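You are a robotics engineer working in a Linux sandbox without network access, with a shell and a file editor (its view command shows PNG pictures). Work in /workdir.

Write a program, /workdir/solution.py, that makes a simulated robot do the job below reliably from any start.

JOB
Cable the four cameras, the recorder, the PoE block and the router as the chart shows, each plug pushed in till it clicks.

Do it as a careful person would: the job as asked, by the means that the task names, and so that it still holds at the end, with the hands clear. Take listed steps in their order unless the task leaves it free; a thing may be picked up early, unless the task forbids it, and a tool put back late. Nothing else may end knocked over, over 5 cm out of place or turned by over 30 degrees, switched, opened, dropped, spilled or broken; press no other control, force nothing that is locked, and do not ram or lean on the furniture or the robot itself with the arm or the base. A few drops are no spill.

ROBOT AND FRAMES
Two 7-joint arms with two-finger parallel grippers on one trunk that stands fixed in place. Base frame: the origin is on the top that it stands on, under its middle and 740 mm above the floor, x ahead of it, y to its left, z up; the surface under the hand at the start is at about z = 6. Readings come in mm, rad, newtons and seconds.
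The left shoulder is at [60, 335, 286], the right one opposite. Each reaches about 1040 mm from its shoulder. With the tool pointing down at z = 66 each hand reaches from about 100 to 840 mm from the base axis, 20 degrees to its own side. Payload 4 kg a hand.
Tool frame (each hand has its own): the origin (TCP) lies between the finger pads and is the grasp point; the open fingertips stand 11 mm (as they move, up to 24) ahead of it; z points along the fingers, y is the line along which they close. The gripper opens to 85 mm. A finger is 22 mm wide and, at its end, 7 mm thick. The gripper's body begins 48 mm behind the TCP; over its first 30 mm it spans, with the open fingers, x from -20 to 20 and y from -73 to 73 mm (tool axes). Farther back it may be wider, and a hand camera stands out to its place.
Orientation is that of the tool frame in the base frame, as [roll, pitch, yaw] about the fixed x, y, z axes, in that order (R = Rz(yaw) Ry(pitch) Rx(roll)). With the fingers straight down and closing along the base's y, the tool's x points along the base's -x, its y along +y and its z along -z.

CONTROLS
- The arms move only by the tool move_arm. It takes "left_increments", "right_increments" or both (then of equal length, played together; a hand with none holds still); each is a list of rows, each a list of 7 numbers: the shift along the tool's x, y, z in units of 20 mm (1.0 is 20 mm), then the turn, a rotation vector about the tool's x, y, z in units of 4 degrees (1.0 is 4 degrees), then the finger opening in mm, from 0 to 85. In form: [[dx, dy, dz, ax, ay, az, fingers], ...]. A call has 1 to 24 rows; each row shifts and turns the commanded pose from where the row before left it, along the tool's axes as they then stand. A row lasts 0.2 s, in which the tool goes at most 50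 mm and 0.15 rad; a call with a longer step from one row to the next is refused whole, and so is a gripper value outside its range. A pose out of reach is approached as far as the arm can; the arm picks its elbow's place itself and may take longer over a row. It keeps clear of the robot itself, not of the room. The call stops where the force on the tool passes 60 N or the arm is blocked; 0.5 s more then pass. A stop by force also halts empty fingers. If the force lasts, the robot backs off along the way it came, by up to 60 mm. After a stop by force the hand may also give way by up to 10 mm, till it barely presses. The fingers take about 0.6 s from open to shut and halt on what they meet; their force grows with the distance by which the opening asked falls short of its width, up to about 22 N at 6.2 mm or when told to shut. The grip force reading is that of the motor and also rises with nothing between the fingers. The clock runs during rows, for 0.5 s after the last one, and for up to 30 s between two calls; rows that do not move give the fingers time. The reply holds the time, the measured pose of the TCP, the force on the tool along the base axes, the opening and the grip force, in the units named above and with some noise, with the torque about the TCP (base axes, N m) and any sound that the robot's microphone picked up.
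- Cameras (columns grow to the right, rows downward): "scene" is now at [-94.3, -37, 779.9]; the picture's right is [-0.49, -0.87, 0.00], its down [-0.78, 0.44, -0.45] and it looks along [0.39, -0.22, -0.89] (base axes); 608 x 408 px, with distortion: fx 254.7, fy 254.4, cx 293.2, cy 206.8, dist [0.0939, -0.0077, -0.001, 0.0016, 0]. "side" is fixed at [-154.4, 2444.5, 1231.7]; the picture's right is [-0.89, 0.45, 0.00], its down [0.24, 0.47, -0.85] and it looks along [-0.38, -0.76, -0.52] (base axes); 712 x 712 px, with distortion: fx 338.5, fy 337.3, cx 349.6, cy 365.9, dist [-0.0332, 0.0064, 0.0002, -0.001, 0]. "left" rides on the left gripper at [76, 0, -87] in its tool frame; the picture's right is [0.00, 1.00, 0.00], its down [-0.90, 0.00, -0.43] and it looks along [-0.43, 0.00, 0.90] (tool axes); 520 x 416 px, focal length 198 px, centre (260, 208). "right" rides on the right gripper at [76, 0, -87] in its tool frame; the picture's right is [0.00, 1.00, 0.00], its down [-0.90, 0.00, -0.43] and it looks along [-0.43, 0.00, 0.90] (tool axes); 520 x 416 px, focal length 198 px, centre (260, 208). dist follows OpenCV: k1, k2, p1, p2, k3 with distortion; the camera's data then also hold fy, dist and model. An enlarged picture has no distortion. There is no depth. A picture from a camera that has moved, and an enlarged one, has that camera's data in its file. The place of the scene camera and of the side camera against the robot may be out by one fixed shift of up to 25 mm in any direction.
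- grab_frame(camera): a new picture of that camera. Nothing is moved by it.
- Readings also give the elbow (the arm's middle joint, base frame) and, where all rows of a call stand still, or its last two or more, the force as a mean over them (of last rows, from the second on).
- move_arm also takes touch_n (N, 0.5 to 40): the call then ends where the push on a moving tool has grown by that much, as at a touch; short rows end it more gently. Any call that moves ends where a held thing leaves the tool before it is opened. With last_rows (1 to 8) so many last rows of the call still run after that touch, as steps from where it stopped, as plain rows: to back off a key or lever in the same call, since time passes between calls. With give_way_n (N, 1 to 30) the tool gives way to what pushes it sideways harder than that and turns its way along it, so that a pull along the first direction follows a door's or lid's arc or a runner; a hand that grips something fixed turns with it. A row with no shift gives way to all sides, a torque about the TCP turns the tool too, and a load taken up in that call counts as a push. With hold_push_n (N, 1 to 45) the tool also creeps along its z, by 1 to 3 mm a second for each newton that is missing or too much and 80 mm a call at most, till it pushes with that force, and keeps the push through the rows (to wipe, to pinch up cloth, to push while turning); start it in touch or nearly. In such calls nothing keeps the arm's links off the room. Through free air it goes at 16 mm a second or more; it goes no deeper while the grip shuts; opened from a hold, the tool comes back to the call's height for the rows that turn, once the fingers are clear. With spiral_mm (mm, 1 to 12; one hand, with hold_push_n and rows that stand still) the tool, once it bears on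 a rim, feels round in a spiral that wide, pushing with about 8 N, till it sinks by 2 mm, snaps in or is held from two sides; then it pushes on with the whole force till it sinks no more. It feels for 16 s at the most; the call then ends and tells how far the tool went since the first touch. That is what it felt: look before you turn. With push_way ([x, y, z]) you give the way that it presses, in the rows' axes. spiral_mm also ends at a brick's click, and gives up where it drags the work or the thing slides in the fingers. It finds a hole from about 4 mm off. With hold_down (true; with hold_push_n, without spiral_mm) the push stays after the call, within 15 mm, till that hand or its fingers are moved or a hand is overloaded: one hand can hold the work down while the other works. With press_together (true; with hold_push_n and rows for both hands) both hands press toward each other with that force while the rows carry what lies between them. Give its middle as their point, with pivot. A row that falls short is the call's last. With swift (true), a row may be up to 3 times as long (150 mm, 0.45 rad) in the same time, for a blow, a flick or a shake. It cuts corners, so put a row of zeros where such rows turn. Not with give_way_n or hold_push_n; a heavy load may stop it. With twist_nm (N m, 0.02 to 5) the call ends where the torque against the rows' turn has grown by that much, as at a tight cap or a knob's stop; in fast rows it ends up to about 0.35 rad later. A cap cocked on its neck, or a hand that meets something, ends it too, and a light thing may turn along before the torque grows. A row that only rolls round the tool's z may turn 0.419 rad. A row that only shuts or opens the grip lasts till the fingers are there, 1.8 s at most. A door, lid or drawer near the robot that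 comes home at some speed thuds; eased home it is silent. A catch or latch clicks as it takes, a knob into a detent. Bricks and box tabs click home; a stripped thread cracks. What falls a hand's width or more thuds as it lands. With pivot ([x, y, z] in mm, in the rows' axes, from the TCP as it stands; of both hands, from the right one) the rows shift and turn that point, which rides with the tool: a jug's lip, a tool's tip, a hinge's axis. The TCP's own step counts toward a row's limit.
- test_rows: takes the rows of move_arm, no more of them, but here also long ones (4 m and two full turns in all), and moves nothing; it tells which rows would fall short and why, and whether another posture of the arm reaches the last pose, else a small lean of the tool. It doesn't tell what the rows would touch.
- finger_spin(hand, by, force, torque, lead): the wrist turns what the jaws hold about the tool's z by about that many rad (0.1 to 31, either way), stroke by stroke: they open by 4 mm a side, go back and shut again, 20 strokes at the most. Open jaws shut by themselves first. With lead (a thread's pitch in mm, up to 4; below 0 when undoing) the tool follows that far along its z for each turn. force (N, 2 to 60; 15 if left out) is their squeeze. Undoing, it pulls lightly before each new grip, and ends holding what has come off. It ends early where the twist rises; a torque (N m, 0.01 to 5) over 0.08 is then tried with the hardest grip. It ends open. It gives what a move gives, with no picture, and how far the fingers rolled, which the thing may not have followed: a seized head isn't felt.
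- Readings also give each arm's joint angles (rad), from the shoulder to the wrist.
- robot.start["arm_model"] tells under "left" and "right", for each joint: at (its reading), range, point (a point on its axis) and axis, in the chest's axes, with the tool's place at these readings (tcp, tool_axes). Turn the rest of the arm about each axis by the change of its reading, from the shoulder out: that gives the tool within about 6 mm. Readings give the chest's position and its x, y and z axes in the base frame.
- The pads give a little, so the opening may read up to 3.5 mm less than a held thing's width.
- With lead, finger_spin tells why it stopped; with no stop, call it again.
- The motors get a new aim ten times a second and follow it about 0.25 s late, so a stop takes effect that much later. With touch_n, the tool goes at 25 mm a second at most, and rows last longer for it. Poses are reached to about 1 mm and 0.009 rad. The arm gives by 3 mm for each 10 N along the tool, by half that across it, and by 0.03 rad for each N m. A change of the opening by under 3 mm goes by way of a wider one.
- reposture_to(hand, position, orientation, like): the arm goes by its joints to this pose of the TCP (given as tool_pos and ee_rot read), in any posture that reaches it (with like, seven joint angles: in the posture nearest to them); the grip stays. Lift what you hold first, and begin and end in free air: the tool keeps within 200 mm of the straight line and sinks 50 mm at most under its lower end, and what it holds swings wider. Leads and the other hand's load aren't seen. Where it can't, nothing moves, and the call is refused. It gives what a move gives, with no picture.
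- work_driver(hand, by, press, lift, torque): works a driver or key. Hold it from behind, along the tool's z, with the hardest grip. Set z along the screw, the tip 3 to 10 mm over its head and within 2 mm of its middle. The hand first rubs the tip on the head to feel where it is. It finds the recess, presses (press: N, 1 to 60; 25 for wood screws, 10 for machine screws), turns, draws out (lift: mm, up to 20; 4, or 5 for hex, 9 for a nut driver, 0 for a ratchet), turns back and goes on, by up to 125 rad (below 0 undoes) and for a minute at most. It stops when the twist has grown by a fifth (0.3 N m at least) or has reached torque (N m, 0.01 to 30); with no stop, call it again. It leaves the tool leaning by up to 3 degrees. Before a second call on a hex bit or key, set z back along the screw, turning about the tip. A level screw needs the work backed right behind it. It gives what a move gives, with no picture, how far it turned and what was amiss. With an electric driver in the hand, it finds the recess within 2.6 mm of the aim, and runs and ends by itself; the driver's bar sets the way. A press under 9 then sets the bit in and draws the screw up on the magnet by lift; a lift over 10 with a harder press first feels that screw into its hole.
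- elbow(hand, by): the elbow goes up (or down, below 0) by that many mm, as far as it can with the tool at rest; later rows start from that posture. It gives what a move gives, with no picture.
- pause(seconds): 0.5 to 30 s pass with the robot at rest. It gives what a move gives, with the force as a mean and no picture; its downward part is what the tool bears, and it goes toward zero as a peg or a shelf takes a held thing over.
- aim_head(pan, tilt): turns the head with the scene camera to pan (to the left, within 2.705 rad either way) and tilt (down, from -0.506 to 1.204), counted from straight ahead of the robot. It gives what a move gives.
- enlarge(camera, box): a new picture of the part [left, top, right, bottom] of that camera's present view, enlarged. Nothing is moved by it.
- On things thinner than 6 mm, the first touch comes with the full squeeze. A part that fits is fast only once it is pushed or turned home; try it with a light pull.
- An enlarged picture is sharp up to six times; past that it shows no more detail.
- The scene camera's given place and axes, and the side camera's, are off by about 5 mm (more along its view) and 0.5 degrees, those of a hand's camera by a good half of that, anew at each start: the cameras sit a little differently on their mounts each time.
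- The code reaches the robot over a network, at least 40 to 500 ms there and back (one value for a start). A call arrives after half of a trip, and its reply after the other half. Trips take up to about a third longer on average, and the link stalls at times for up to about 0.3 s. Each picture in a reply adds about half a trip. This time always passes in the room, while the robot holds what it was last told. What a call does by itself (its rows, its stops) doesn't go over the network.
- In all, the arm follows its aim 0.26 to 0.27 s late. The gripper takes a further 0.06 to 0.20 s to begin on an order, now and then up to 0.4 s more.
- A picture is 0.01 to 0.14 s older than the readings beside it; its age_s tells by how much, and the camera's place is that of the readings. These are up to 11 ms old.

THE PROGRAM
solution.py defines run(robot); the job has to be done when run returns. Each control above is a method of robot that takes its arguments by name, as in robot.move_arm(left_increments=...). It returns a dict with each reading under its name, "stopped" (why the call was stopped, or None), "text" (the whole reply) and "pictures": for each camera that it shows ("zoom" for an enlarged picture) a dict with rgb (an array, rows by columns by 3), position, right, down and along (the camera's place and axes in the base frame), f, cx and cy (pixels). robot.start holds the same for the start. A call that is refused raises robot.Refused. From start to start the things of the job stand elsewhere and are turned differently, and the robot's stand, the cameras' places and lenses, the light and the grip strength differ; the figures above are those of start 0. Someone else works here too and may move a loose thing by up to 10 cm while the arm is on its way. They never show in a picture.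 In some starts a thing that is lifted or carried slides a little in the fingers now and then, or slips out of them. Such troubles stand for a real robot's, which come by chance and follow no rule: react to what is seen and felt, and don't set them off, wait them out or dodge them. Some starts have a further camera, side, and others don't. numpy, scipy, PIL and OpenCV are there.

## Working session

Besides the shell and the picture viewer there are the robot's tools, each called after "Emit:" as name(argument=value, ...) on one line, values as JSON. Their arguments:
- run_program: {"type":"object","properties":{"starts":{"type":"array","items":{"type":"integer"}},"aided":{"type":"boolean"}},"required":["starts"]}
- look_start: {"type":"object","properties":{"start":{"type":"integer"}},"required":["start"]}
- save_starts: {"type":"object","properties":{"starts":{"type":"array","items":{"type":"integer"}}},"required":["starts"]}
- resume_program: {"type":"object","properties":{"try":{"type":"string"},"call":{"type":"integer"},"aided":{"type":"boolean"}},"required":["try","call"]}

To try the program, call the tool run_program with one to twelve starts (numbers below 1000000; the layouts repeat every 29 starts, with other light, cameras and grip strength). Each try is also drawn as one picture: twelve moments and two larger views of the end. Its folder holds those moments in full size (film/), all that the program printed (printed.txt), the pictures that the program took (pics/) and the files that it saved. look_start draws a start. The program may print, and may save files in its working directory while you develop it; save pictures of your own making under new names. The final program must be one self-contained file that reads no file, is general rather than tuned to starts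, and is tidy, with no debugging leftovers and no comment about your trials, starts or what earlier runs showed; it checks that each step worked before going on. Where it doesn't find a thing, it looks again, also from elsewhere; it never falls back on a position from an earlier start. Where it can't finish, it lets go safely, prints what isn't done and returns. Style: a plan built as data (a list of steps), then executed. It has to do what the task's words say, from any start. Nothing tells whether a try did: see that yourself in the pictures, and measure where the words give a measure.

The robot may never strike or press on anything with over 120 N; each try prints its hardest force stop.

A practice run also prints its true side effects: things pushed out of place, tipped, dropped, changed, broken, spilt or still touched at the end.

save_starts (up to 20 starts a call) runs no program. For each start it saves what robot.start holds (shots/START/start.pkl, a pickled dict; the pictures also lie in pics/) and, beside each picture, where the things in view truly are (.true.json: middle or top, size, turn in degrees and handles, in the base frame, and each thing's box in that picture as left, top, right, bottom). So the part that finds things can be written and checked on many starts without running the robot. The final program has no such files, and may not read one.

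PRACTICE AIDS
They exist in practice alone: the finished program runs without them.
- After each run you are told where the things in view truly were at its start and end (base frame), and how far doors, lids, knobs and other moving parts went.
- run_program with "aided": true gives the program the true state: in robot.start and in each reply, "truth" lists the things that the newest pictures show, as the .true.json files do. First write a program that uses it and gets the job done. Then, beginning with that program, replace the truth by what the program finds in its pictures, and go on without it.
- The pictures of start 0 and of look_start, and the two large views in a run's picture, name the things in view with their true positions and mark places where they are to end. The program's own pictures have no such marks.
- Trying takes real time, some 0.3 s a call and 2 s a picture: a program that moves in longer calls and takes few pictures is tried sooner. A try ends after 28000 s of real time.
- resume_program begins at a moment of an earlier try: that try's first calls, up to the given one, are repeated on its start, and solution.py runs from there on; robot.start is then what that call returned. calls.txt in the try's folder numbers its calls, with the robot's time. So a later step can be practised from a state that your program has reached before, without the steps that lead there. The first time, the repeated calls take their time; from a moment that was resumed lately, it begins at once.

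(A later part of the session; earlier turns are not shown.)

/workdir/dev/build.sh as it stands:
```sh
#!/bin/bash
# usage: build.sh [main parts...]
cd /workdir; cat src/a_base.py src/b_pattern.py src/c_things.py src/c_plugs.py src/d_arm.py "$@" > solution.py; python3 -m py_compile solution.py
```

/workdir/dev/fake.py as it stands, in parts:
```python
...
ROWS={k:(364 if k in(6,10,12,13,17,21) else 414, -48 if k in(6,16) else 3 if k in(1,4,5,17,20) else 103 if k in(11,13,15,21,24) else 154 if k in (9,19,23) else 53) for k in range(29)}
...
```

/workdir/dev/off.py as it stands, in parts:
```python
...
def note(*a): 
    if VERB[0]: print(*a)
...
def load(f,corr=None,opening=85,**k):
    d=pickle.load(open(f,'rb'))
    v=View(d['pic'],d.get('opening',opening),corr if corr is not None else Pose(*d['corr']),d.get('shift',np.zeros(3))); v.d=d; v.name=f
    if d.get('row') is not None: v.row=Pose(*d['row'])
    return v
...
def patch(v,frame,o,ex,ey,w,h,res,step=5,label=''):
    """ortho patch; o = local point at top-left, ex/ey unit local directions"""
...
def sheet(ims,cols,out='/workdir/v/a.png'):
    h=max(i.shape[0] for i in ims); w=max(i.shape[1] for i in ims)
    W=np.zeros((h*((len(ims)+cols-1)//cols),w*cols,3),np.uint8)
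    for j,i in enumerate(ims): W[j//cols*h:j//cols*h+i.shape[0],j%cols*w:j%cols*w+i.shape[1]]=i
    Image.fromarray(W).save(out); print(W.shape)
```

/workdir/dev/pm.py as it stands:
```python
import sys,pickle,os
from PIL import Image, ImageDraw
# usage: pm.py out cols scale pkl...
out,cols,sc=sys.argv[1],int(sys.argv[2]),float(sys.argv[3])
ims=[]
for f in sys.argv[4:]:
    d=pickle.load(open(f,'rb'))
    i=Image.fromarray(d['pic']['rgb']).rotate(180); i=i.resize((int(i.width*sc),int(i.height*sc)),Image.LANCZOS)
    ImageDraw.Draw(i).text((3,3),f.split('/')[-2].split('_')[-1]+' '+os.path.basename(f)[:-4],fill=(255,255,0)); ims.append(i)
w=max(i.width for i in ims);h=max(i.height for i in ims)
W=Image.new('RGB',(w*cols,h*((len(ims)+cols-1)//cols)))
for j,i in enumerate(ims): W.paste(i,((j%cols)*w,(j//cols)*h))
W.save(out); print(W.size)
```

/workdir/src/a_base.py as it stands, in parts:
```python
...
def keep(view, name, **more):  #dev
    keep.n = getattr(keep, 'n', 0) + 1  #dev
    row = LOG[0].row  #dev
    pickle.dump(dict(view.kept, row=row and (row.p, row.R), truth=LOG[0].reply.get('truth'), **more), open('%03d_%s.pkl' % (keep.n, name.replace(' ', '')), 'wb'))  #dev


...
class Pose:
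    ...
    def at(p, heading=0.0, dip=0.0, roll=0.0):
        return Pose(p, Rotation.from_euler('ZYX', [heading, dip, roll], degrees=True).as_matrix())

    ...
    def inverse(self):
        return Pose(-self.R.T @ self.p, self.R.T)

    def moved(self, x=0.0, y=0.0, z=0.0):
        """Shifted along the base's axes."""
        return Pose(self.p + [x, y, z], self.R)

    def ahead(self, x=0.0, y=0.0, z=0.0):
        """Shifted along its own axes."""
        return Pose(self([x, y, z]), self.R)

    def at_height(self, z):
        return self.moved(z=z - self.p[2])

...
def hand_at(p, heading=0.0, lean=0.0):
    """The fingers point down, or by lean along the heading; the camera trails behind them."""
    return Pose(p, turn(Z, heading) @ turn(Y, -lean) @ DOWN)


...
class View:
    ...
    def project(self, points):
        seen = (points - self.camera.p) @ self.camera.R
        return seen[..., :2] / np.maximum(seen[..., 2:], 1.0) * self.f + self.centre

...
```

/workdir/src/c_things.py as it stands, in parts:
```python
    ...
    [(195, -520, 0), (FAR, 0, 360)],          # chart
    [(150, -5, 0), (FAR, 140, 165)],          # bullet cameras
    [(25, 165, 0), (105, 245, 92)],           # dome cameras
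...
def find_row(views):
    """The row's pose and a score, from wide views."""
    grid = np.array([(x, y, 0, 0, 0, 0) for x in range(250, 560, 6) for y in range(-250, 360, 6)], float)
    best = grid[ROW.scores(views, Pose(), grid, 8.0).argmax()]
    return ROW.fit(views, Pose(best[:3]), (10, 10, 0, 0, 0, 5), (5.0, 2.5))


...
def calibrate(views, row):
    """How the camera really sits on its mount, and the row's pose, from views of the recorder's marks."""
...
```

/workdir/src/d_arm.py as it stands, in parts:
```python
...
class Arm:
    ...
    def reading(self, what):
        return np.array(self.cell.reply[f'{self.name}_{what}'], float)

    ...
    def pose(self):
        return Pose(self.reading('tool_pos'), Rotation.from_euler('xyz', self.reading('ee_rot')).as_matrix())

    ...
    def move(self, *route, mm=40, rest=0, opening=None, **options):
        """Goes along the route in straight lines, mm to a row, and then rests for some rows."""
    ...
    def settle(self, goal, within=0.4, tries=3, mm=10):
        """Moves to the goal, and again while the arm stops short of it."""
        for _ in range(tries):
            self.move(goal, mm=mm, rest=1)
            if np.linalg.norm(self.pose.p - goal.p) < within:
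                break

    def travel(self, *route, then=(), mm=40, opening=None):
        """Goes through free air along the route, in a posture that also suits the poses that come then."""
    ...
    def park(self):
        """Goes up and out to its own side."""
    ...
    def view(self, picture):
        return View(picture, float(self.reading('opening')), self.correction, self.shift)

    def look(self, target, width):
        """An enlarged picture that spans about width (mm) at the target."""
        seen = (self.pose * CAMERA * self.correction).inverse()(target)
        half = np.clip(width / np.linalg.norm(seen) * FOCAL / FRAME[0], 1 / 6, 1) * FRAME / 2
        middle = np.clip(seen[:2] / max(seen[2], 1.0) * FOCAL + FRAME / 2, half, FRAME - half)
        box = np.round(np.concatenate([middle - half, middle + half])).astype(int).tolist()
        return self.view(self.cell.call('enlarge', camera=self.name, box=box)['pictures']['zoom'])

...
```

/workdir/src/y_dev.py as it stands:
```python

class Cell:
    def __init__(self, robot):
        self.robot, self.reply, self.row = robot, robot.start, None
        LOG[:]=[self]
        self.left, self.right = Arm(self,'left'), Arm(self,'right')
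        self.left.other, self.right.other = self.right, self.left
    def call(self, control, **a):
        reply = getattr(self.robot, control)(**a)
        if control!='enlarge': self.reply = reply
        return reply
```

View /workdir/v/a.png

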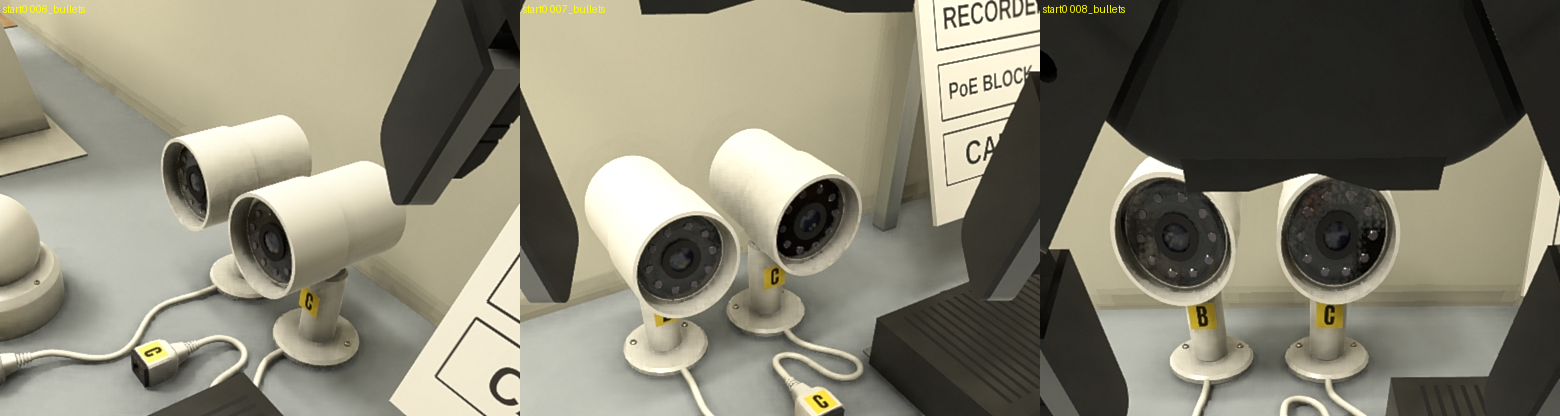

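View /workdir/runs/011_start0/film.png

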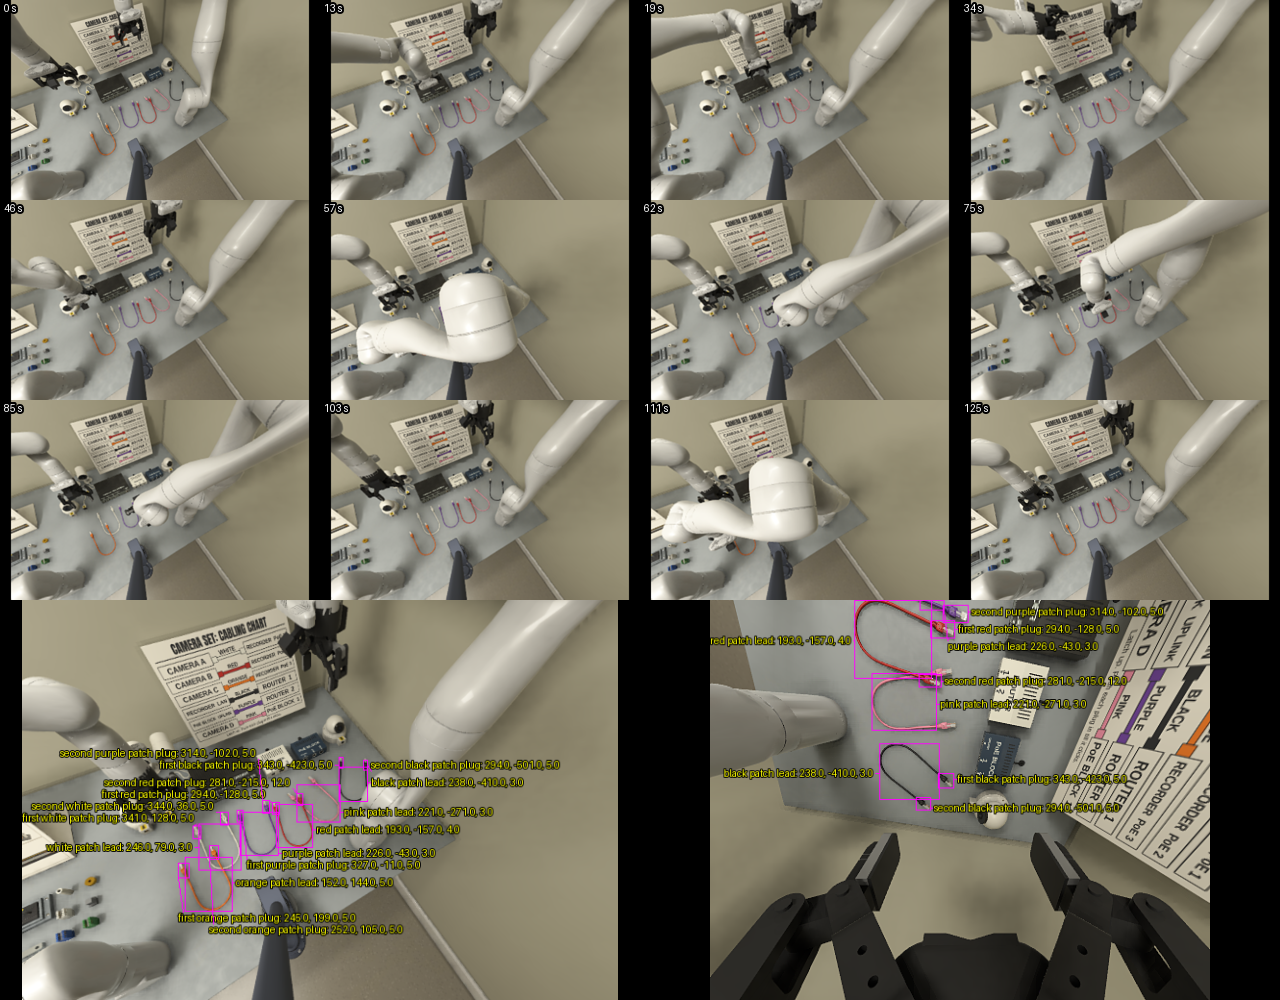

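```bash
cd /workdir; cat > dev/t1.py <<'E'
exec(open('/workdir/dev/off.py').read())
vs=[load(f) for f in sorted(glob.glob('runs/011_start0/*bullets.pkl'))]
row=vs[0].row
def o(p): return np.array([519,415])-np.array(p,float)
def tri(pts):
    r=least_squares(lambda x:np.concatenate([vs[i].project(row(x))-o(p) for i,p in pts]),[180,70,110]); return r.x,np.abs(r.fun).max()
print('C lens',tri([(0,(273,243)),(1,(292,219)),(2,(297,237))]))
print('B lens',tri([(0,(195,181)),(1,(163,258)),(2,(137,240))]))
rim={'C':{0:[(229,215),(243,182),(283,299),(297,275),(272,195),(245,265)],1:[(341,200),(305,172),(256,235),(290,276),(325,255),(272,190)],2:[(238,240),(359,240),(298,304),(255,284),(342,284)]},
'B':{0:[(161,160),(172,141),(200,230),(211,210),(172,205),(200,160)],1:[(220,255),(172,202),(107,265),(155,318),(200,298),(125,222)],2:[(74,235),(198,245),(135,306),(90,282),(180,288)]}}
for n,d in rim.items():
    def circ(x):
        P=Pose.at(x[:3],x[3],x[4]); a=np.linspace(0,2*np.pi,720)
        return P(np.stack([0*a,x[5]*np.cos(a),x[5]*np.sin(a)],1))
    def mis(x):
        c=row(circ(x)); return np.concatenate([[np.linalg.norm(vs[i].project(c)-o(p),axis=1).min() for p in ps] for i,ps in d.items()])
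    r=least_squares(mis,[170,50 if n=='C' else 125,100,0,-20,30],diff_step=1e-2); c=circ(r.x); print(n,r.x,np.abs(r.fun).max(),'top',c[c[:,2].argmax()],'bottom',c[c[:,2].argmin()])
print('C rear top',tri([(0,(368,162)),(1,(232,129))]))
print('C base',tri([(0,(316,338)),(1,(246,308)),(2,(288,357))]))
print('B base',tri([(1,(146,342)),(2,(171,357))]))
E
python3 dev/t1.py; python3 - <<'E'
from PIL import Image
import glob
ims=[]
for k in (0,4,9,13,17,23):
    f=sorted(glob.glob(f'/workdir/shots/{k}/pics/*left.png'))[0]
    ims.append(Image.open(f).rotate(180))
W=Image.new('RGB',(520*3,416*2))
for j,i in enumerate(ims): W.paste(i,(j%3*520,j//3*416))
W.save('/workdir/v/a.png')
E
```

```text
C lens (array([185.86,  50.99,  97.75]), np.float64(1.9729673469265663))
B lens (array([185.48, 131.3 ,  97.79]), np.float64(2.654183346262755))
C [177.74  50.98  99.47   0.08   0.98  30.87] 7.898519099997557 top [178.27  50.91 130.34] bottom [177.21  50.91  68.61]
B [178.69 131.94  99.12  -2.34   3.4   31.09] 4.541904611640025 top [180.53 131.8  130.15] bottom [176.84 131.95  68.09]
C rear top (array([250.05,  52.57, 128.96]), np.float64(0.3935634871668299))
C base (array([235.22,  50.51,   3.48]), np.float64(1.3396868898180543))
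B base (array([234.59, 131.58,   5.54]), np.float64(1.4384269182809817))
```

View /workdir/v/a.png

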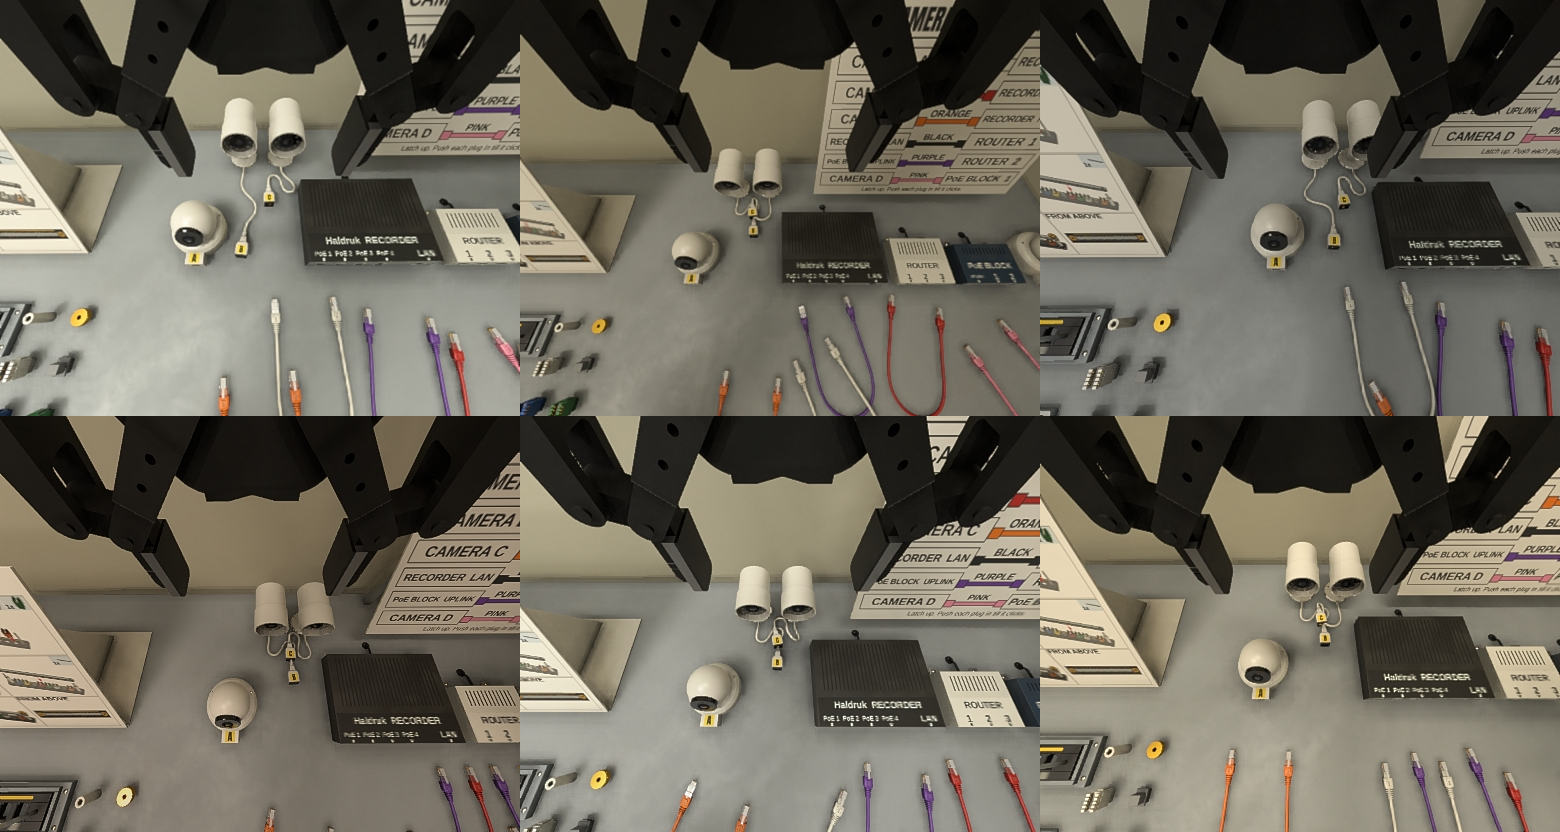

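```bash
cd /workdir; sed -i 's/\[(150, -5, 0), (FAR, 140, 165)\],           # bullet/[(175, 18, 0), (FAR, 165, 132)],          # bullet/' src/c_things.py; grep -n bullet src/c_things.py
cat > src/z_survey.py <<'E'
def run(robot):
    c=Cell(robot); t0=time.time()
    row,s=find_row([a.view(robot.start['pictures'][a.name]) for a in(c.left,c.right)]); note('row',row,s); c.row=row
    L,R=c.left,c.right
    R.park()
    F=Pose((400,100,170))
    def held(x,lean,heading=0): return hand_at(F([x,0,0]),heading,lean).ahead(z=-24)
    for hl,hh in((-20,0),(-30,0),(5,180),(15,180)):
      try:
        H=held(0,hl,hh); L.travel(L.pose.at_height(260),H.at_height(260),H,opening=20); L.settle(H)
        for lean in(5,15,25):
            P0=held(-140,lean)
            if R.parked:
                R.travel(P0.moved(y=-250,z=40),then=[P0.moved(y=-100)],opening=13)
                if hl==-20:
                    R.move(hand_at((400,-60,230),90,35),rest=1); keep(R.look(H([0,0,-100]),330),'profile'); R.move(P0.moved(y=-250,z=40))
            R.move(P0.moved(y=-100),P0,rest=1)
            r=R.move(P0.moved(x=116),mm=5,touch_n=3)
            note('test',hl,hh,lean,'tips apart',L.pose([0,0,24])-R.pose([0,0,24]),r['stopped'],R.reading('contact_force'))
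            R.move(P0)
        R.move(R.pose.moved(x=-20),R.pose.moved(y=-250,z=40)); R.park()
      except Trouble as e: note('TROUBLE',e)
    print('done',time.time()-t0)
E
dev/build.sh src/y_dev.py src/z_survey.py; grep -h -i "lean\|held" runs/010_start0/log.txt | head -20
```

```text
31:    [(150, -5, 0), (FAR, 140, 165)],          # bullet cameras
```

Emit:
run_program(starts=[0], aided=true)

```text
start 0: the program ran to its end; ended at 189 s after 76 calls; force stops 0; side effects: none; picture: runs/012_start0/film.png
truly, at the start (base frame, mm): white patch lead middle [246.0, 79.0, 3.0]; first white patch plug middle [341.0, 128.0, 5.0], turned -88.0 degrees; second white patch plug middle [344.0, 36.0, 5.0], turned -88.0 degrees; red patch lead middle [193.0, -157.0, 4.0]; first red patch plug middle [294.0, -128.0, 5.0], turned -100.0 degrees; second red patch plug middle [281.0, -215.0, 12.0], turned -98.0 degrees; orange patch lead middle [152.0, 144.0, 5.0]; first orange patch plug middle [245.0, 199.0, 5.0], turned -84.0 degrees; second orange patch plug middle [252.0, 105.0, 5.0], turned -85.0 degrees; black patch lead middle [238.0, -410.0, 3.0]; first black patch plug middle [343.0, -423.0, 5.0], turned -123.0 degrees; second black patch plug middle [294.0, -501.0, 5.0], turned -123.0 degrees; purple patch lead middle [226.0, -43.0, 3.0]; first purple patch plug middle [327.0, -11.0, 5.0], turned -98.0 degrees; second purple patch plug middle [314.0, -102.0, 5.0], turned -98.0 degrees; pink patch lead middle [221.0, -271.0, 3.0]
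truly, at the end (base frame, mm): white patch lead middle [246.0, 79.0, 3.0]; first white patch plug middle [341.0, 128.0, 5.0], turned -88.0 degrees; second white patch plug middle [344.0, 36.0, 5.0], turned -88.0 degrees; red patch lead middle [193.0, -157.0, 4.0]; first red patch plug middle [294.0, -128.0, 5.0], turned -100.0 degrees; second red patch plug middle [281.0, -215.0, 12.0], turned -98.0 degrees; orange patch lead middle [152.0, 144.0, 5.0]; first orange patch plug middle [245.0, 199.0, 5.0], turned -84.0 degrees; second orange patch plug middle [252.0, 105.0, 5.0], turned -85.0 degrees; black patch lead middle [238.0, -410.0, 3.0]; first black patch plug middle [343.0, -423.0, 5.0], turned -123.0 degrees; second black patch plug middle [294.0, -501.0, 5.0], turned -123.0 degrees; purple patch lead middle [226.0, -43.0, 3.0]; first purple patch plug middle [327.0, -11.0, 5.0], turned -98.0 degrees; second purple patch plug middle [314.0, -102.0, 5.0], turned -98.0 degrees; pink patch lead middle [221.0, -271.0, 3.0]
done 184.4911811351776
```

```bash
cd /workdir; grep -v travel runs/012_start0/log.txt | cut -c1-330; python3 dev/pm.py v/a.png 1 1.6 runs/012_start0/*profile.pkl; ls runs/010_start0 | head -50; head -30 runs/010_start0/log.txt
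```

```text
   0.0 row <414.0 53.2 0.0 | 0.3 -0.0 0.0> 0.46
  15.9    stopped right stopped in row 14 (right hand): the arm was blocked; the commanded pose is now the measured one <380.1 -74.2 233.1 | -103.3 31.5 177.0> [0.3, -0.2, -0.8]
  25.7    stopped right stopped in row 14 (right hand): the force on the tool changed by as much as was asked (hand on the other arm); the commanded pose now lies on the row' <313.4 100.9 194.9 | -179.8 5.1 -179.8> [-0.4, 0.4, 0.4]
  25.7 test -20 0 5 tips apart [86.01, -1.95, -0.13] stopped in row 14 (right hand): the force on the tool changed by as much as was asked (hand on the other arm); the commanded pose now lies on the row's line, as far along as the tool got [-0.4, 0.4, 0.4]
  33.6    stopped right stopped in row 18 (right hand): the force on the tool changed by as much as was asked (hand on the other arm); the commanded pose now lies on the row' <332.8 100.0 193.3 | 179.9 15.0 179.8> [0.0, -0.2, -0.5]
  33.6 test -20 0 15 tips apart [64.23, -0.68, 1.04] stopped in row 18 (right hand): the force on the tool changed by as much as was asked (hand on the other arm); the commanded pose now lies on the row's line, as far along as the tool got [0.0, -0.2, -0.5]
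  42.6    stopped right stopped in row 24 (right hand): the force on the tool changed by as much as was asked (hand on the other arm); the commanded pose now lies on the row' <352.3 101.5 192.3 | 179.8 25.1 179.8> [-0.3, 0.5, -0.3]
  42.6 test -20 0 25 tips apart [41.47, -2.05, 1.1] stopped in row 24 (right hand): the force on the tool changed by as much as was asked (hand on the other arm); the commanded pose now lies on the row's line, as far along as the tool got [-0.3, 0.5, -0.3]
  65.2    stopped right stopped in row 19 (right hand): the force on the tool changed by as much as was asked (hand on the other arm); the commanded pose now lies on the row' <336.4 100.3 194.8 | 179.9 5.1 -180.0> [0.0, -0.3, 0.0]
  65.2 test -30 0 5 tips apart [62.22, -0.17, -1.35] stopped in row 19 (right hand): the force on the tool changed by as much as was asked (hand on the other arm); the commanded pose now lies on the row's line, as far along as the tool got [0.0, -0.3, 0.0]
  74.2    stopped right stopped in row 23 (right hand): the force on the tool changed by as much as was asked (hand on the other arm); the commanded pose now lies on the row' <355.9 100.9 192.3 | -179.9 14.8 179.9> [-0.5, 0.0, -0.7]
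  74.2 test -30 0 15 tips apart [40.07, -0.26, 0.73] stopped in row 23 (right hand): the force on the tool changed by as much as was asked (hand on the other arm); the commanded pose now lies on the row's line, as far along as the tool got [-0.5, 0.0, -0.7]
  83.6 test -30 0 25 tips apart [26.67, 2.51, 0.43] None [-0.6, 0.7, 0.0]
  90.3    reposture left [1.26, 0.49, 1.08, 1.62, -0.45, 1.39, -0.11] 2 37.75
 112.4 test 5 180 5 tips apart [138.3, 35.32, 1.71] None [-0.2, 0.1, 0.1]
 120.9 test 5 180 15 tips apart [81.85, -1.48, -1.32] None [1.1, -0.1, 0.4]
 130.8    stopped right stopped in row 22 (right hand): the force on the tool changed by as much as was asked (hand on the other arm); the commanded pose now lies on the row' <345.5 100.2 194.5 | 179.8 25.0 179.7> [-0.7, -0.2, -0.2]
 130.8 test 5 180 25 tips apart [44.93, -0.83, -2.25] stopped in row 22 (right hand): the force on the tool changed by as much as was asked (hand on the other arm); the commanded pose now lies on the row's line, as far along as the tool got [-0.7, -0.2, -0.2]
 134.6    reposture right [1.69, 0.16, 1.95, 1.66, -0.15, 1.54, 2.01] 2 39.44
 158.3 test 15 180 5 tips apart [119.15, 64.28, -0.55] None [0.6, -0.6, 0.0]
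 166.7 test 15 180 15 tips apart [101.8, 18.89, -0.88] None [0.0, -1.3, -0.4]
 177.6 test 15 180 25 tips apart [25.78, 0.73, -2.31] None [-0.4, 0.4, 0.0]
 181.8    reposture right [1.69, 0.16, 1.95, 1.66, -0.15, 1.54, 2.01] 2 39.44
(832, 665)
001_left_cal.pkl
002_left_cal.pkl
003_left_cal.pkl
004_left_cal.pkl
005_left_cal.pkl
006_port_cameraA.pkl
007_port_cameraA.pkl
008_plug_white.pkl
009_plug_white.pkl
010_held_white.pkl
011_held_white.pkl
012_plug_purple.pkl
013_plug_purple.pkl
014_held_purple.pkl
015_held_purple.pkl
016_right_cal.pkl
017_right_cal.pkl
018_right_cal.pkl
019_right_cal.pkl
020_right_cal.pkl
021_port_cameraD.pkl
022_port_cameraD.pkl
023_plug_red.pkl
024_plug_red.pkl
025_held_red.pkl
026_held_red.pkl
027_plug_black.pkl
028_plug_black.pkl
029_held_black.pkl
030_held_black.pkl
calls.txt
film
film.png
log.txt
pics
printed.txt
solution.py
   0.0 row <413.9 53.3 0.0 | 0.3 -0.0 0.0> 0.46
   0.0    travel right <340.0 -320.0 340.0 | 180.0 -0.0 180.0> margin 39.86
   3.9    travel left <457.8 53.3 220.0 | 180.0 -0.0 180.0> margin 39.99
   5.8    travel left <457.8 53.3 151.5 | 180.0 -0.0 180.0> margin 40.0
   7.3    travel left <437.8 -26.7 116.5 | 135.0 -0.0 180.0> margin 40.0
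  10.1    travel left <427.8 -26.7 136.5 | 180.0 14.0 180.0> margin 39.99
  13.0    travel left <437.8 -26.7 116.5 | -135.0 -0.0 180.0> margin 40.0
  15.9    travel left <457.8 -106.7 151.5 | 180.0 -0.0 180.0> margin 40.0
  18.7 marks <414.8 50.3 0.0 | 0.4 -0.0 0.0> 0.86 5
  18.7 marks <412.3 51.1 0.0 | 0.4 -0.0 0.0> 0.85 4
  18.7 marks <414.0 50.3 0.0 | 0.5 -0.0 0.0> 0.84 5
  18.7 marks <416.5 50.4 0.0 | 0.0 -0.0 0.0> 0.68 4
  18.7 marks <413.5 49.4 0.0 | 0.4 -0.0 0.0> 0.81 5
  18.7 calibration [2.14, 0.4, -1.28, -0.05, 0.07, 0.52, 414.87, 52.94, 0.32, -0.08] 0.39
  18.7 marks <414.9 53.0 0.3 | -0.1 -0.0 0.0> 0.86 5
  18.7 marks <414.8 52.8 0.3 | -0.1 -0.0 0.0> 0.86 5
  18.7 marks <414.9 53.2 0.3 | -0.1 -0.0 0.0> 0.86 5
  18.7 marks <415.7 52.5 0.3 | -0.5 -0.0 0.0> 0.75 5
  18.7 marks <414.9 53.0 0.3 | -0.1 -0.0 0.0> 0.85 5
  18.7 calibration [2.21, 0.49, -1.22, -0.02, 0.06, 0.52, 414.88, 52.95, 0.3, -0.1] 0.46
  18.7    travel left <373.2 257.9 53.3 | 180.0 -0.0 180.0> margin 39.99
  25.1    travel left <413.2 257.9 123.3 | 180.0 -0.0 180.0> margin 39.99
  27.4    travel left <396.0 129.9 75.0 | -178.0 -0.0 180.0> margin 40.0
  30.3    travel left <333.0 127.7 65.0 | -178.0 -0.0 180.0> margin 40.0
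  42.5 grip white 13.9 [0.3, -0.4, -0.7]
  47.6    travel left <299.7 204.7 75.0 | -174.0 -0.0 180.0> margin -15.88
  47.6 TROUBLE orange the left arm has no room for its way
  47.6    travel left <381.5 -18.7 75.0 | 172.0 -0.0 180.0> margin 39.99
  52.0    travel left <319.1 -9.9 65.0 | 172.0 -0.0 180.0> margin 40.0
  64.1 grip purple 13.2 [0.6, 0.3, 0.2]
```

View /workdir/v/a.png

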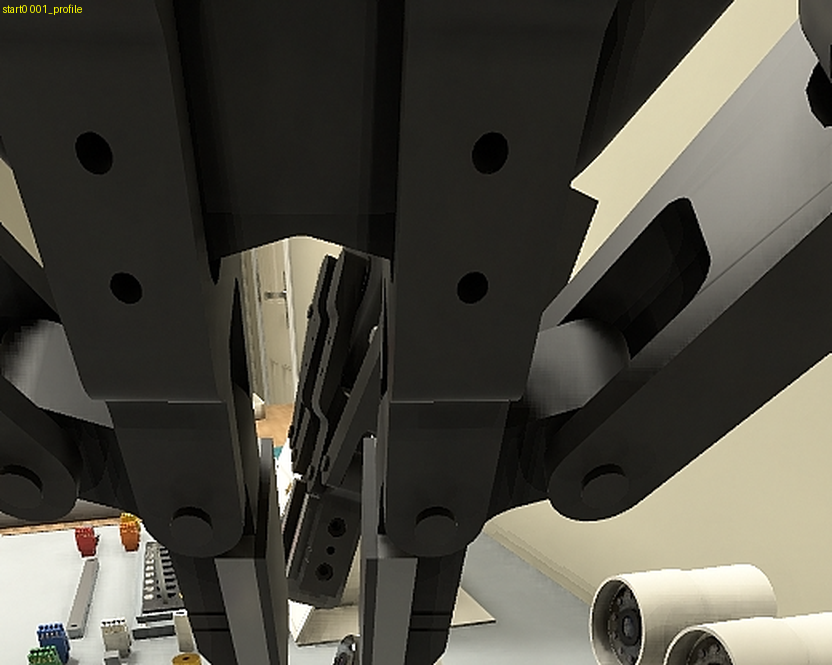

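```bash
cd /workdir
ls runs/008_start0/*sock* runs/008_start6/*sock* runs/006_start4/*.pkl runs/006_start3/*.pkl; python3 dev/pm.py v/a.png 3 1.0 runs/008_start0/*sock*.pkl runs/008_start6/*sock*.pkl
```

```text
runs/006_start3/a0.pkl
runs/006_start3/a1.pkl
runs/006_start3/a2.pkl
runs/006_start3/a3.pkl
runs/006_start3/a4.pkl
runs/006_start3/a5.pkl
runs/006_start4/a0.pkl
runs/006_start4/a1.pkl
runs/006_start4/a2.pkl
runs/006_start4/a3.pkl
runs/006_start4/a4.pkl
runs/006_start4/a5.pkl
runs/008_start0/sock0.pkl
runs/008_start0/sock1.pkl
runs/008_start0/sock2.pkl
runs/008_start6/sock0.pkl
runs/008_start6/sock1.pkl
runs/008_start6/sock2.pkl
(1560, 832)
```

View /workdir/v/a.png

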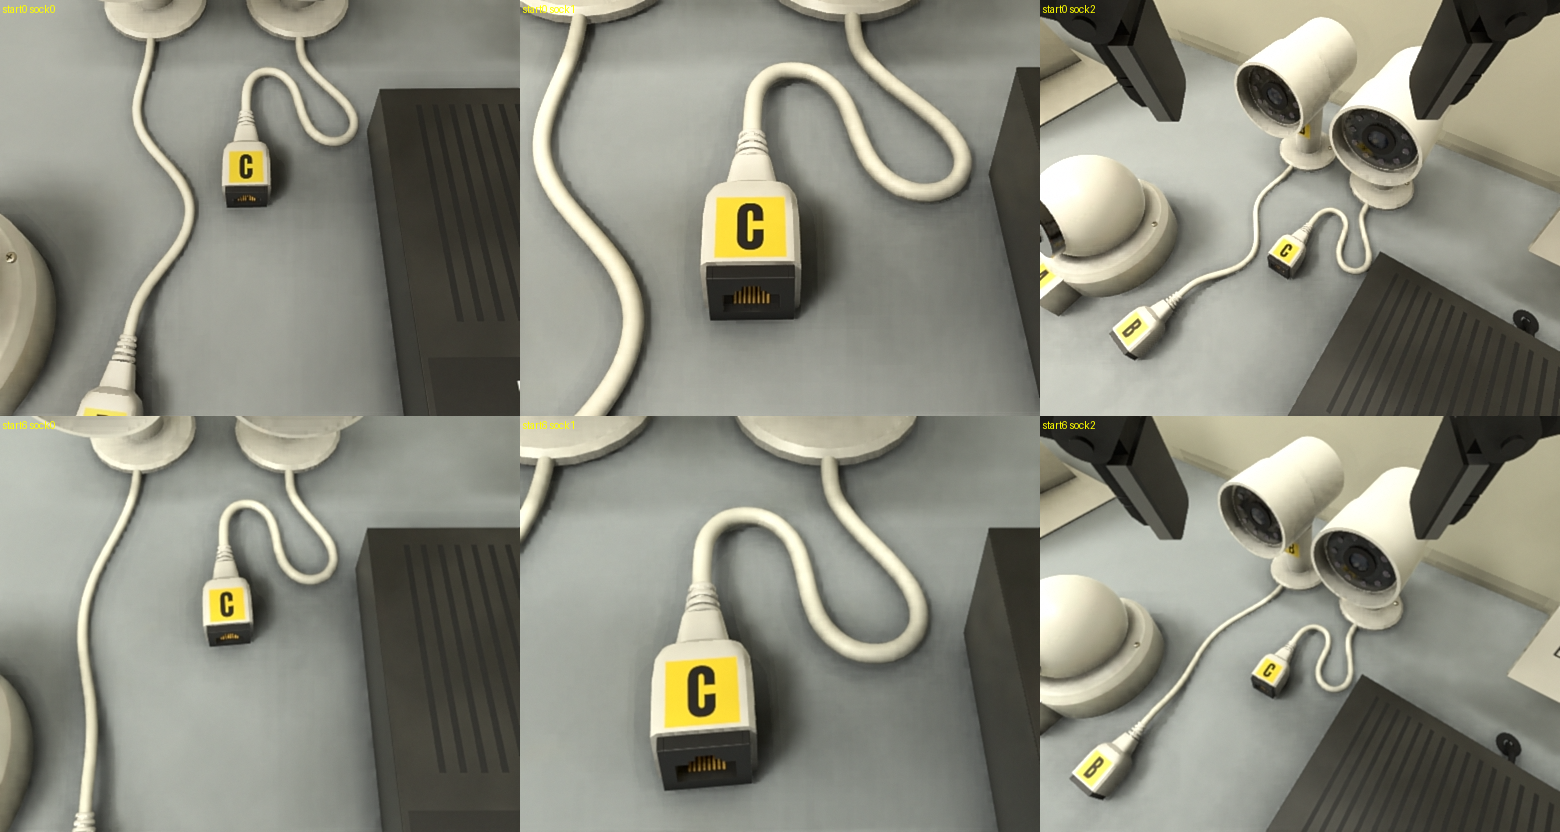

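```bash
cd /workdir; cat > dev/t1.py <<'E'
exec(open('/workdir/dev/off.py').read())
for r,pts in (('008_start0',{'lab_fl':[(0,(229,183)),(1,(194,258))],'lab_fr':[(0,(263,183)),(1,(267,258))],'lab_bl':[(0,(230,151)),(1,(197,197))],'lab_br':[(0,(263,151)),(1,(265,197))],'face_bl':[(0,(226,207)),(1,(189,320))],'face_br':[(0,(268,207)),(1,(275,320))]}),):
    d=pickle.load(open(f'runs/{r}/sock0.pkl','rb')); print(d.keys()); print(sorted(os.listdir(f'runs/{r}'))[:60])
    cal=[load(f,Pose()) for f in sorted(glob.glob(f'runs/{r}/left_cal*.pkl'))]
    row=Pose((414,53,0))
    for v in cal: v.opening=85
    corr,row=calibrate(cal,row); print(corr,row)
    vs=[load(f'runs/{r}/sock{i}.pkl',corr) for i in range(3)]
    def o(p): return np.array([519,415])-np.array(p,float)
    for n,ps in pts.items():
        x=least_squares(lambda x:np.concatenate([vs[i].project(row(x))-o(p) for i,p in ps]),[100,70,20]); print(n,x.x,np.abs(x.fun).max())
    print([row.inverse()(v.camera.p) for v in vs])
    pickle.dump((corr.p,corr.R,row.p,row.R),open('v/c008.pkl','wb'))
E
python3 dev/t1.py
```

```text
dict_keys(['pic', 'corr', 'tool', 'row', 'truth'])
['calls.txt', 'film', 'film.png', 'left_cal0.pkl', 'left_cal1.pkl', 'left_cal2.pkl', 'left_cal3.pkl', 'log.txt', 'over_left0.pkl', 'over_left1.pkl', 'pics', 'port_PoEblock1_0.pkl', 'port_PoEblock1_1.pkl', 'port_PoEblockuplink_0.pkl', 'port_cameraA_0.pkl', 'port_cameraA_1.pkl', 'port_recorderLAN_0.pkl', 'port_recorderPoE1_0.pkl', 'port_recorderPoE1_1.pkl', 'port_recorderPoE2_0.pkl', 'port_router2_0.pkl', 'printed.txt', 'right_cal0.pkl', 'right_cal1.pkl', 'right_cal2.pkl', 'right_cal3.pkl', 'sock0.pkl', 'sock1.pkl', 'sock2.pkl', 'solution.py']
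<1.6 0.3 -1.0 | 0.1 0.3 -0.0> <414.0 51.9 -0.2 | 0.4 -0.0 0.0>
lab_fl [117.68  87.2   19.17] 0.00927269176554546
lab_fr [117.4   72.17  19.51] 0.9330369769887739
lab_bl [132.85  87.16  19.19] 0.2857425917778187
lab_br [132.66  72.26  19.35] 0.17804751367725657
face_bl [115.15  89.19  -1.87] 0.32588305775084336
face_br [114.69  70.15  -1.14] 0.034916377762556294
[array([ 13.7 ,  76.05, 258.7 ]), array([ 18.  ,  75.52, 180.51]), array([ 36.29,  11.47, 239.38])]
```

```bash
cd /workdir; cat > dev/t1.py <<'E'
exec(open('/workdir/dev/off.py').read())
a=pickle.load(open('v/c008.pkl','rb')); corr,row=Pose(*a[:2]),Pose(*a[2:])
vs=[load(f'runs/008_start0/sock{i}.pkl',corr) for i in range(3)]
S=row*Pose.at((125.1,79.7,0),-0.3)
ims=[]
for v in vs: ims.append(patch(v,S,(45,16,19.7),(0,-1,0),(-1,0,0),32,64,0.1,label='top z19.7'))
for v in vs[1:]: ims.append(patch(v,S,(-11,16,26),(0,-1,0),(0,0,-1),32,32,0.1,label='front x-11'))
sheet(ims,5)
E
python3 dev/t1.py
```

```text
(640, 1600, 3)
```

View /workdir/v/a.png

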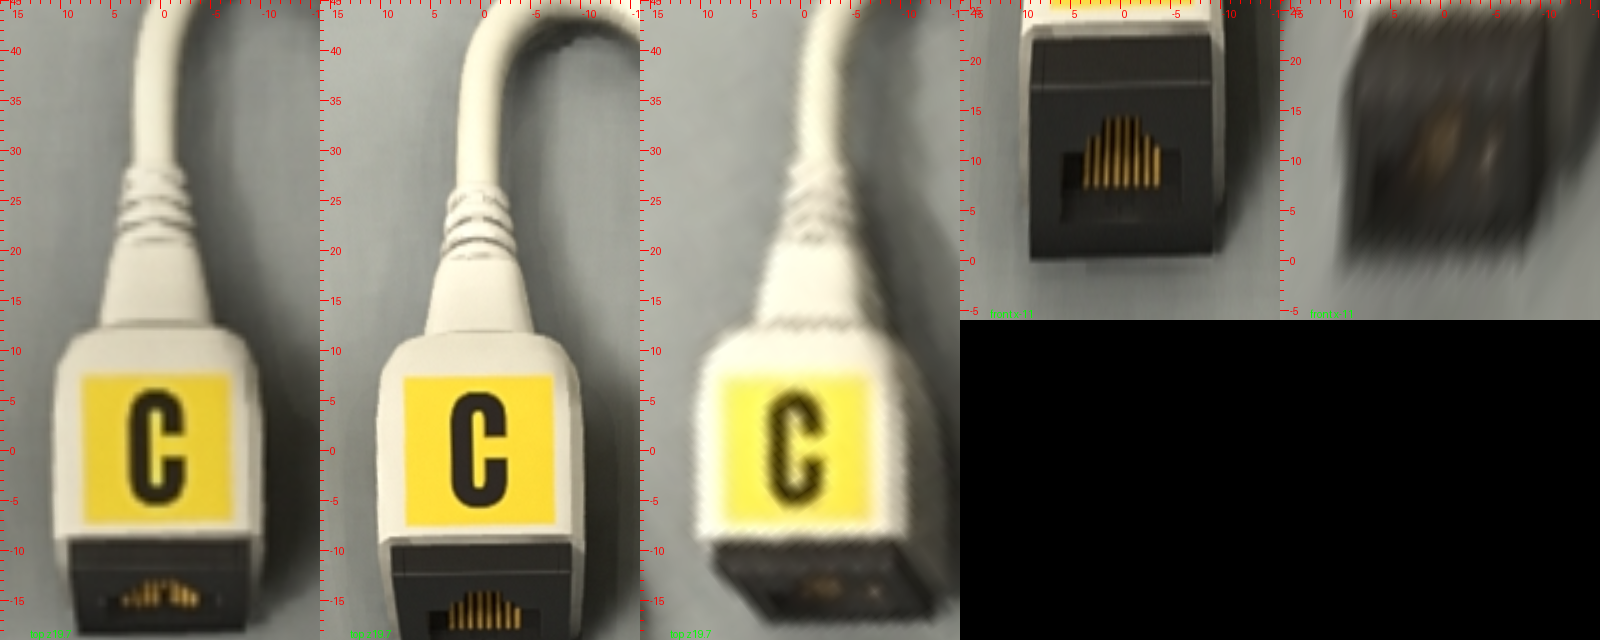

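```bash
cd /workdir
grep -rh "snap" runs/00*/printed.txt runs/00*/log.txt 2>/dev/null | cut -c1-400 | head -5; grep -h -i "sound\|heard" runs/00[2-7]*/solution.py | sort -u | cut -c1-250 | head
cat > dev/t1.py <<'E'
exec(open('/workdir/dev/fake.py').read())
ims=[]
for k in range(29):
    s=pickle.load(open(f'shots/{k}/start.pkl','rb')); row=Pose.at((*ROWS[k],0))
    best=None
    for cam in('scene','right'):
        p=s['pictures'][cam]
        i,j=np.meshgrid(np.linspace(20,-520,300),np.linspace(330,20,150))
        P=row(np.stack([200+j*0.26,i,j],-1))
        A=np.array([p['right'],p['down'],p['along']]).T; c=(P-p['position'])@A; u=c[...,:2]/np.maximum(c[...,2:],1)
        if p.get('dist') is not None:
            d=p['dist']; r2=(u**2).sum(-1,keepdims=True); u=u*(1+d[0]*r2+d[1]*r2**2)
        uv=(u*p['f']+[p['cx'],p['cy']]).astype(np.float32)
        im=cv2.remap(p['rgb'],uv[...,0],uv[...,1],cv2.INTER_CUBIC)
        sc=(im.mean(-1)>140).mean()*min(1,p['f']/c[...,2].mean()/0.3)**2
        if best is None or sc>best[0]: best=sc,im
    I=Image.fromarray(best[1]); ImageDraw.Draw(I).text((2,2),str(k),fill=(255,0,0)); ims.append(np.array(I))
sheet(ims,5)
E
python3 dev/t1.py
```

```text
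go right [ 392.2 -210.4   38.9] -> [ 392.7 -210.9   38.9] rot err 0.32 F [0.1, 0.1, 0.2] open 13.6 22.5 t 45.4 None elb [225.9, -170.7, 636.7] ['snap']
        print('go',h,np.round(p,1),'->',q,'rot err %.2f'%np.degrees(Rot.from_matrix(Q.T@R).magnitude()),'F',s.last[h+'_contact_force'],'open',s.last[h+'_opening'],s.last[h+'_grasp_force'],'t',s.last['time'],s.last['stopped'],'elb',s.last[h+'_elbow'],
(900, 1500, 3)
```

View /workdir/v/a.png

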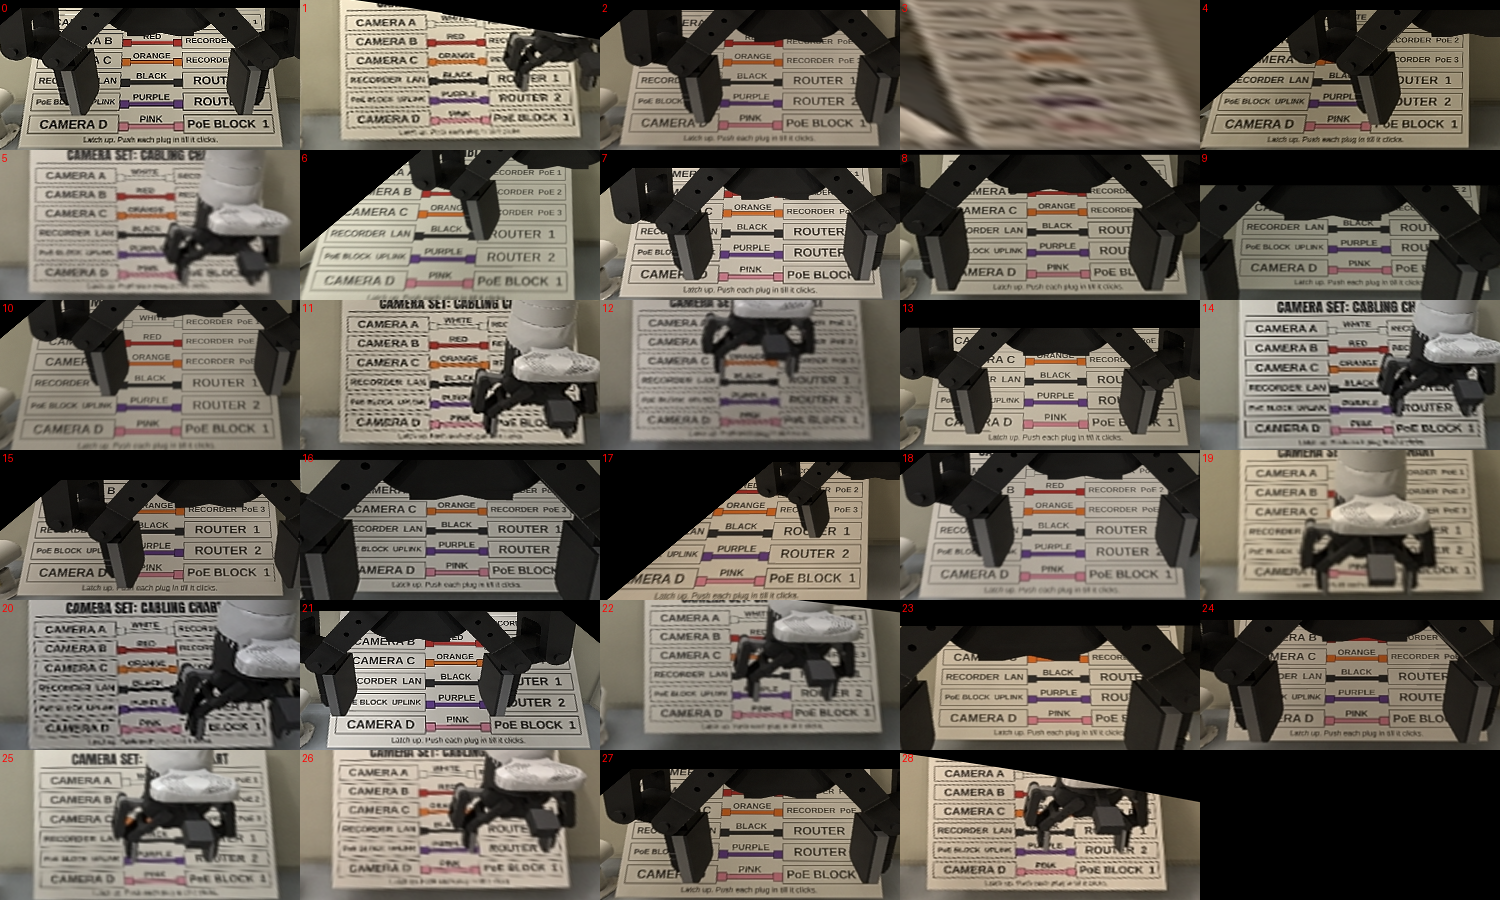

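```bash
cd /workdir; grep -h -A1 "print('go'" runs/00[2-7]*/solution.py | sort -u | cut -c1-260; python3 -c "
import pickle; s=pickle.load(open('shots/0/start.pkl','rb')); print(list(s.keys()))"; grep -l "'snap'" runs/*/printed.txt; grep -i -h "snap" runs/*/calls.txt | head -3 | cut -c1-300; sed -n 1,12p runs/012_start0/calls.txt | cut -c1-200
```

```text
        print('go',h,np.round(p,1),'->',q,'rot err %.2f'%np.degrees(Rot.from_matrix(Q.T@R).magnitude()),'F',s.last[h+'_contact_force'],'open',s.last[h+'_opening'],s.last[h+'_grasp_force'],'t',s.last['time'],s.last['stopped'])
        print('go',h,np.round(p,1),'->',q,'rot err %.2f'%np.degrees(Rot.from_matrix(Q.T@R).magnitude()),'F',s.last[h+'_contact_force'],'open',s.last[h+'_opening'],s.last[h+'_grasp_force'],'t',s.last['time'],s.last['stopped'],'elb',s.last[h+'_elbow'],[v for k,v
        return s.last
--
['stopped', 'text', 'time', 'left_tool_pos', 'left_ee_rot', 'left_contact_force', 'left_ft_torque', 'left_opening', 'left_grasp_force', 'left_joint angles', 'left_elbow', 'right_tool_pos', 'right_ee_rot', 'right_contact_force', 'right_ft_torque', 'right_opening', 'right_grasp_force', 'right_joint angles', 'right_elbow', 'chest position', 'chest axes', 'head pan, tilt', 'pictures', 'arm_model']
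runs/005_start0/printed.txt
1 4.0 s move_arm
2 6.2 s move_arm
3 7.5 s move_arm
4 8.7 s move_arm
5 9.9 s move_arm
6 12.3 s move_arm
7 15.9 s move_arm
8 16.2 s enlarge
9 19.5 s move_arm
10 22.2 s move_arm
11 25.7 s move_arm
12 27.0 s move_arm
```

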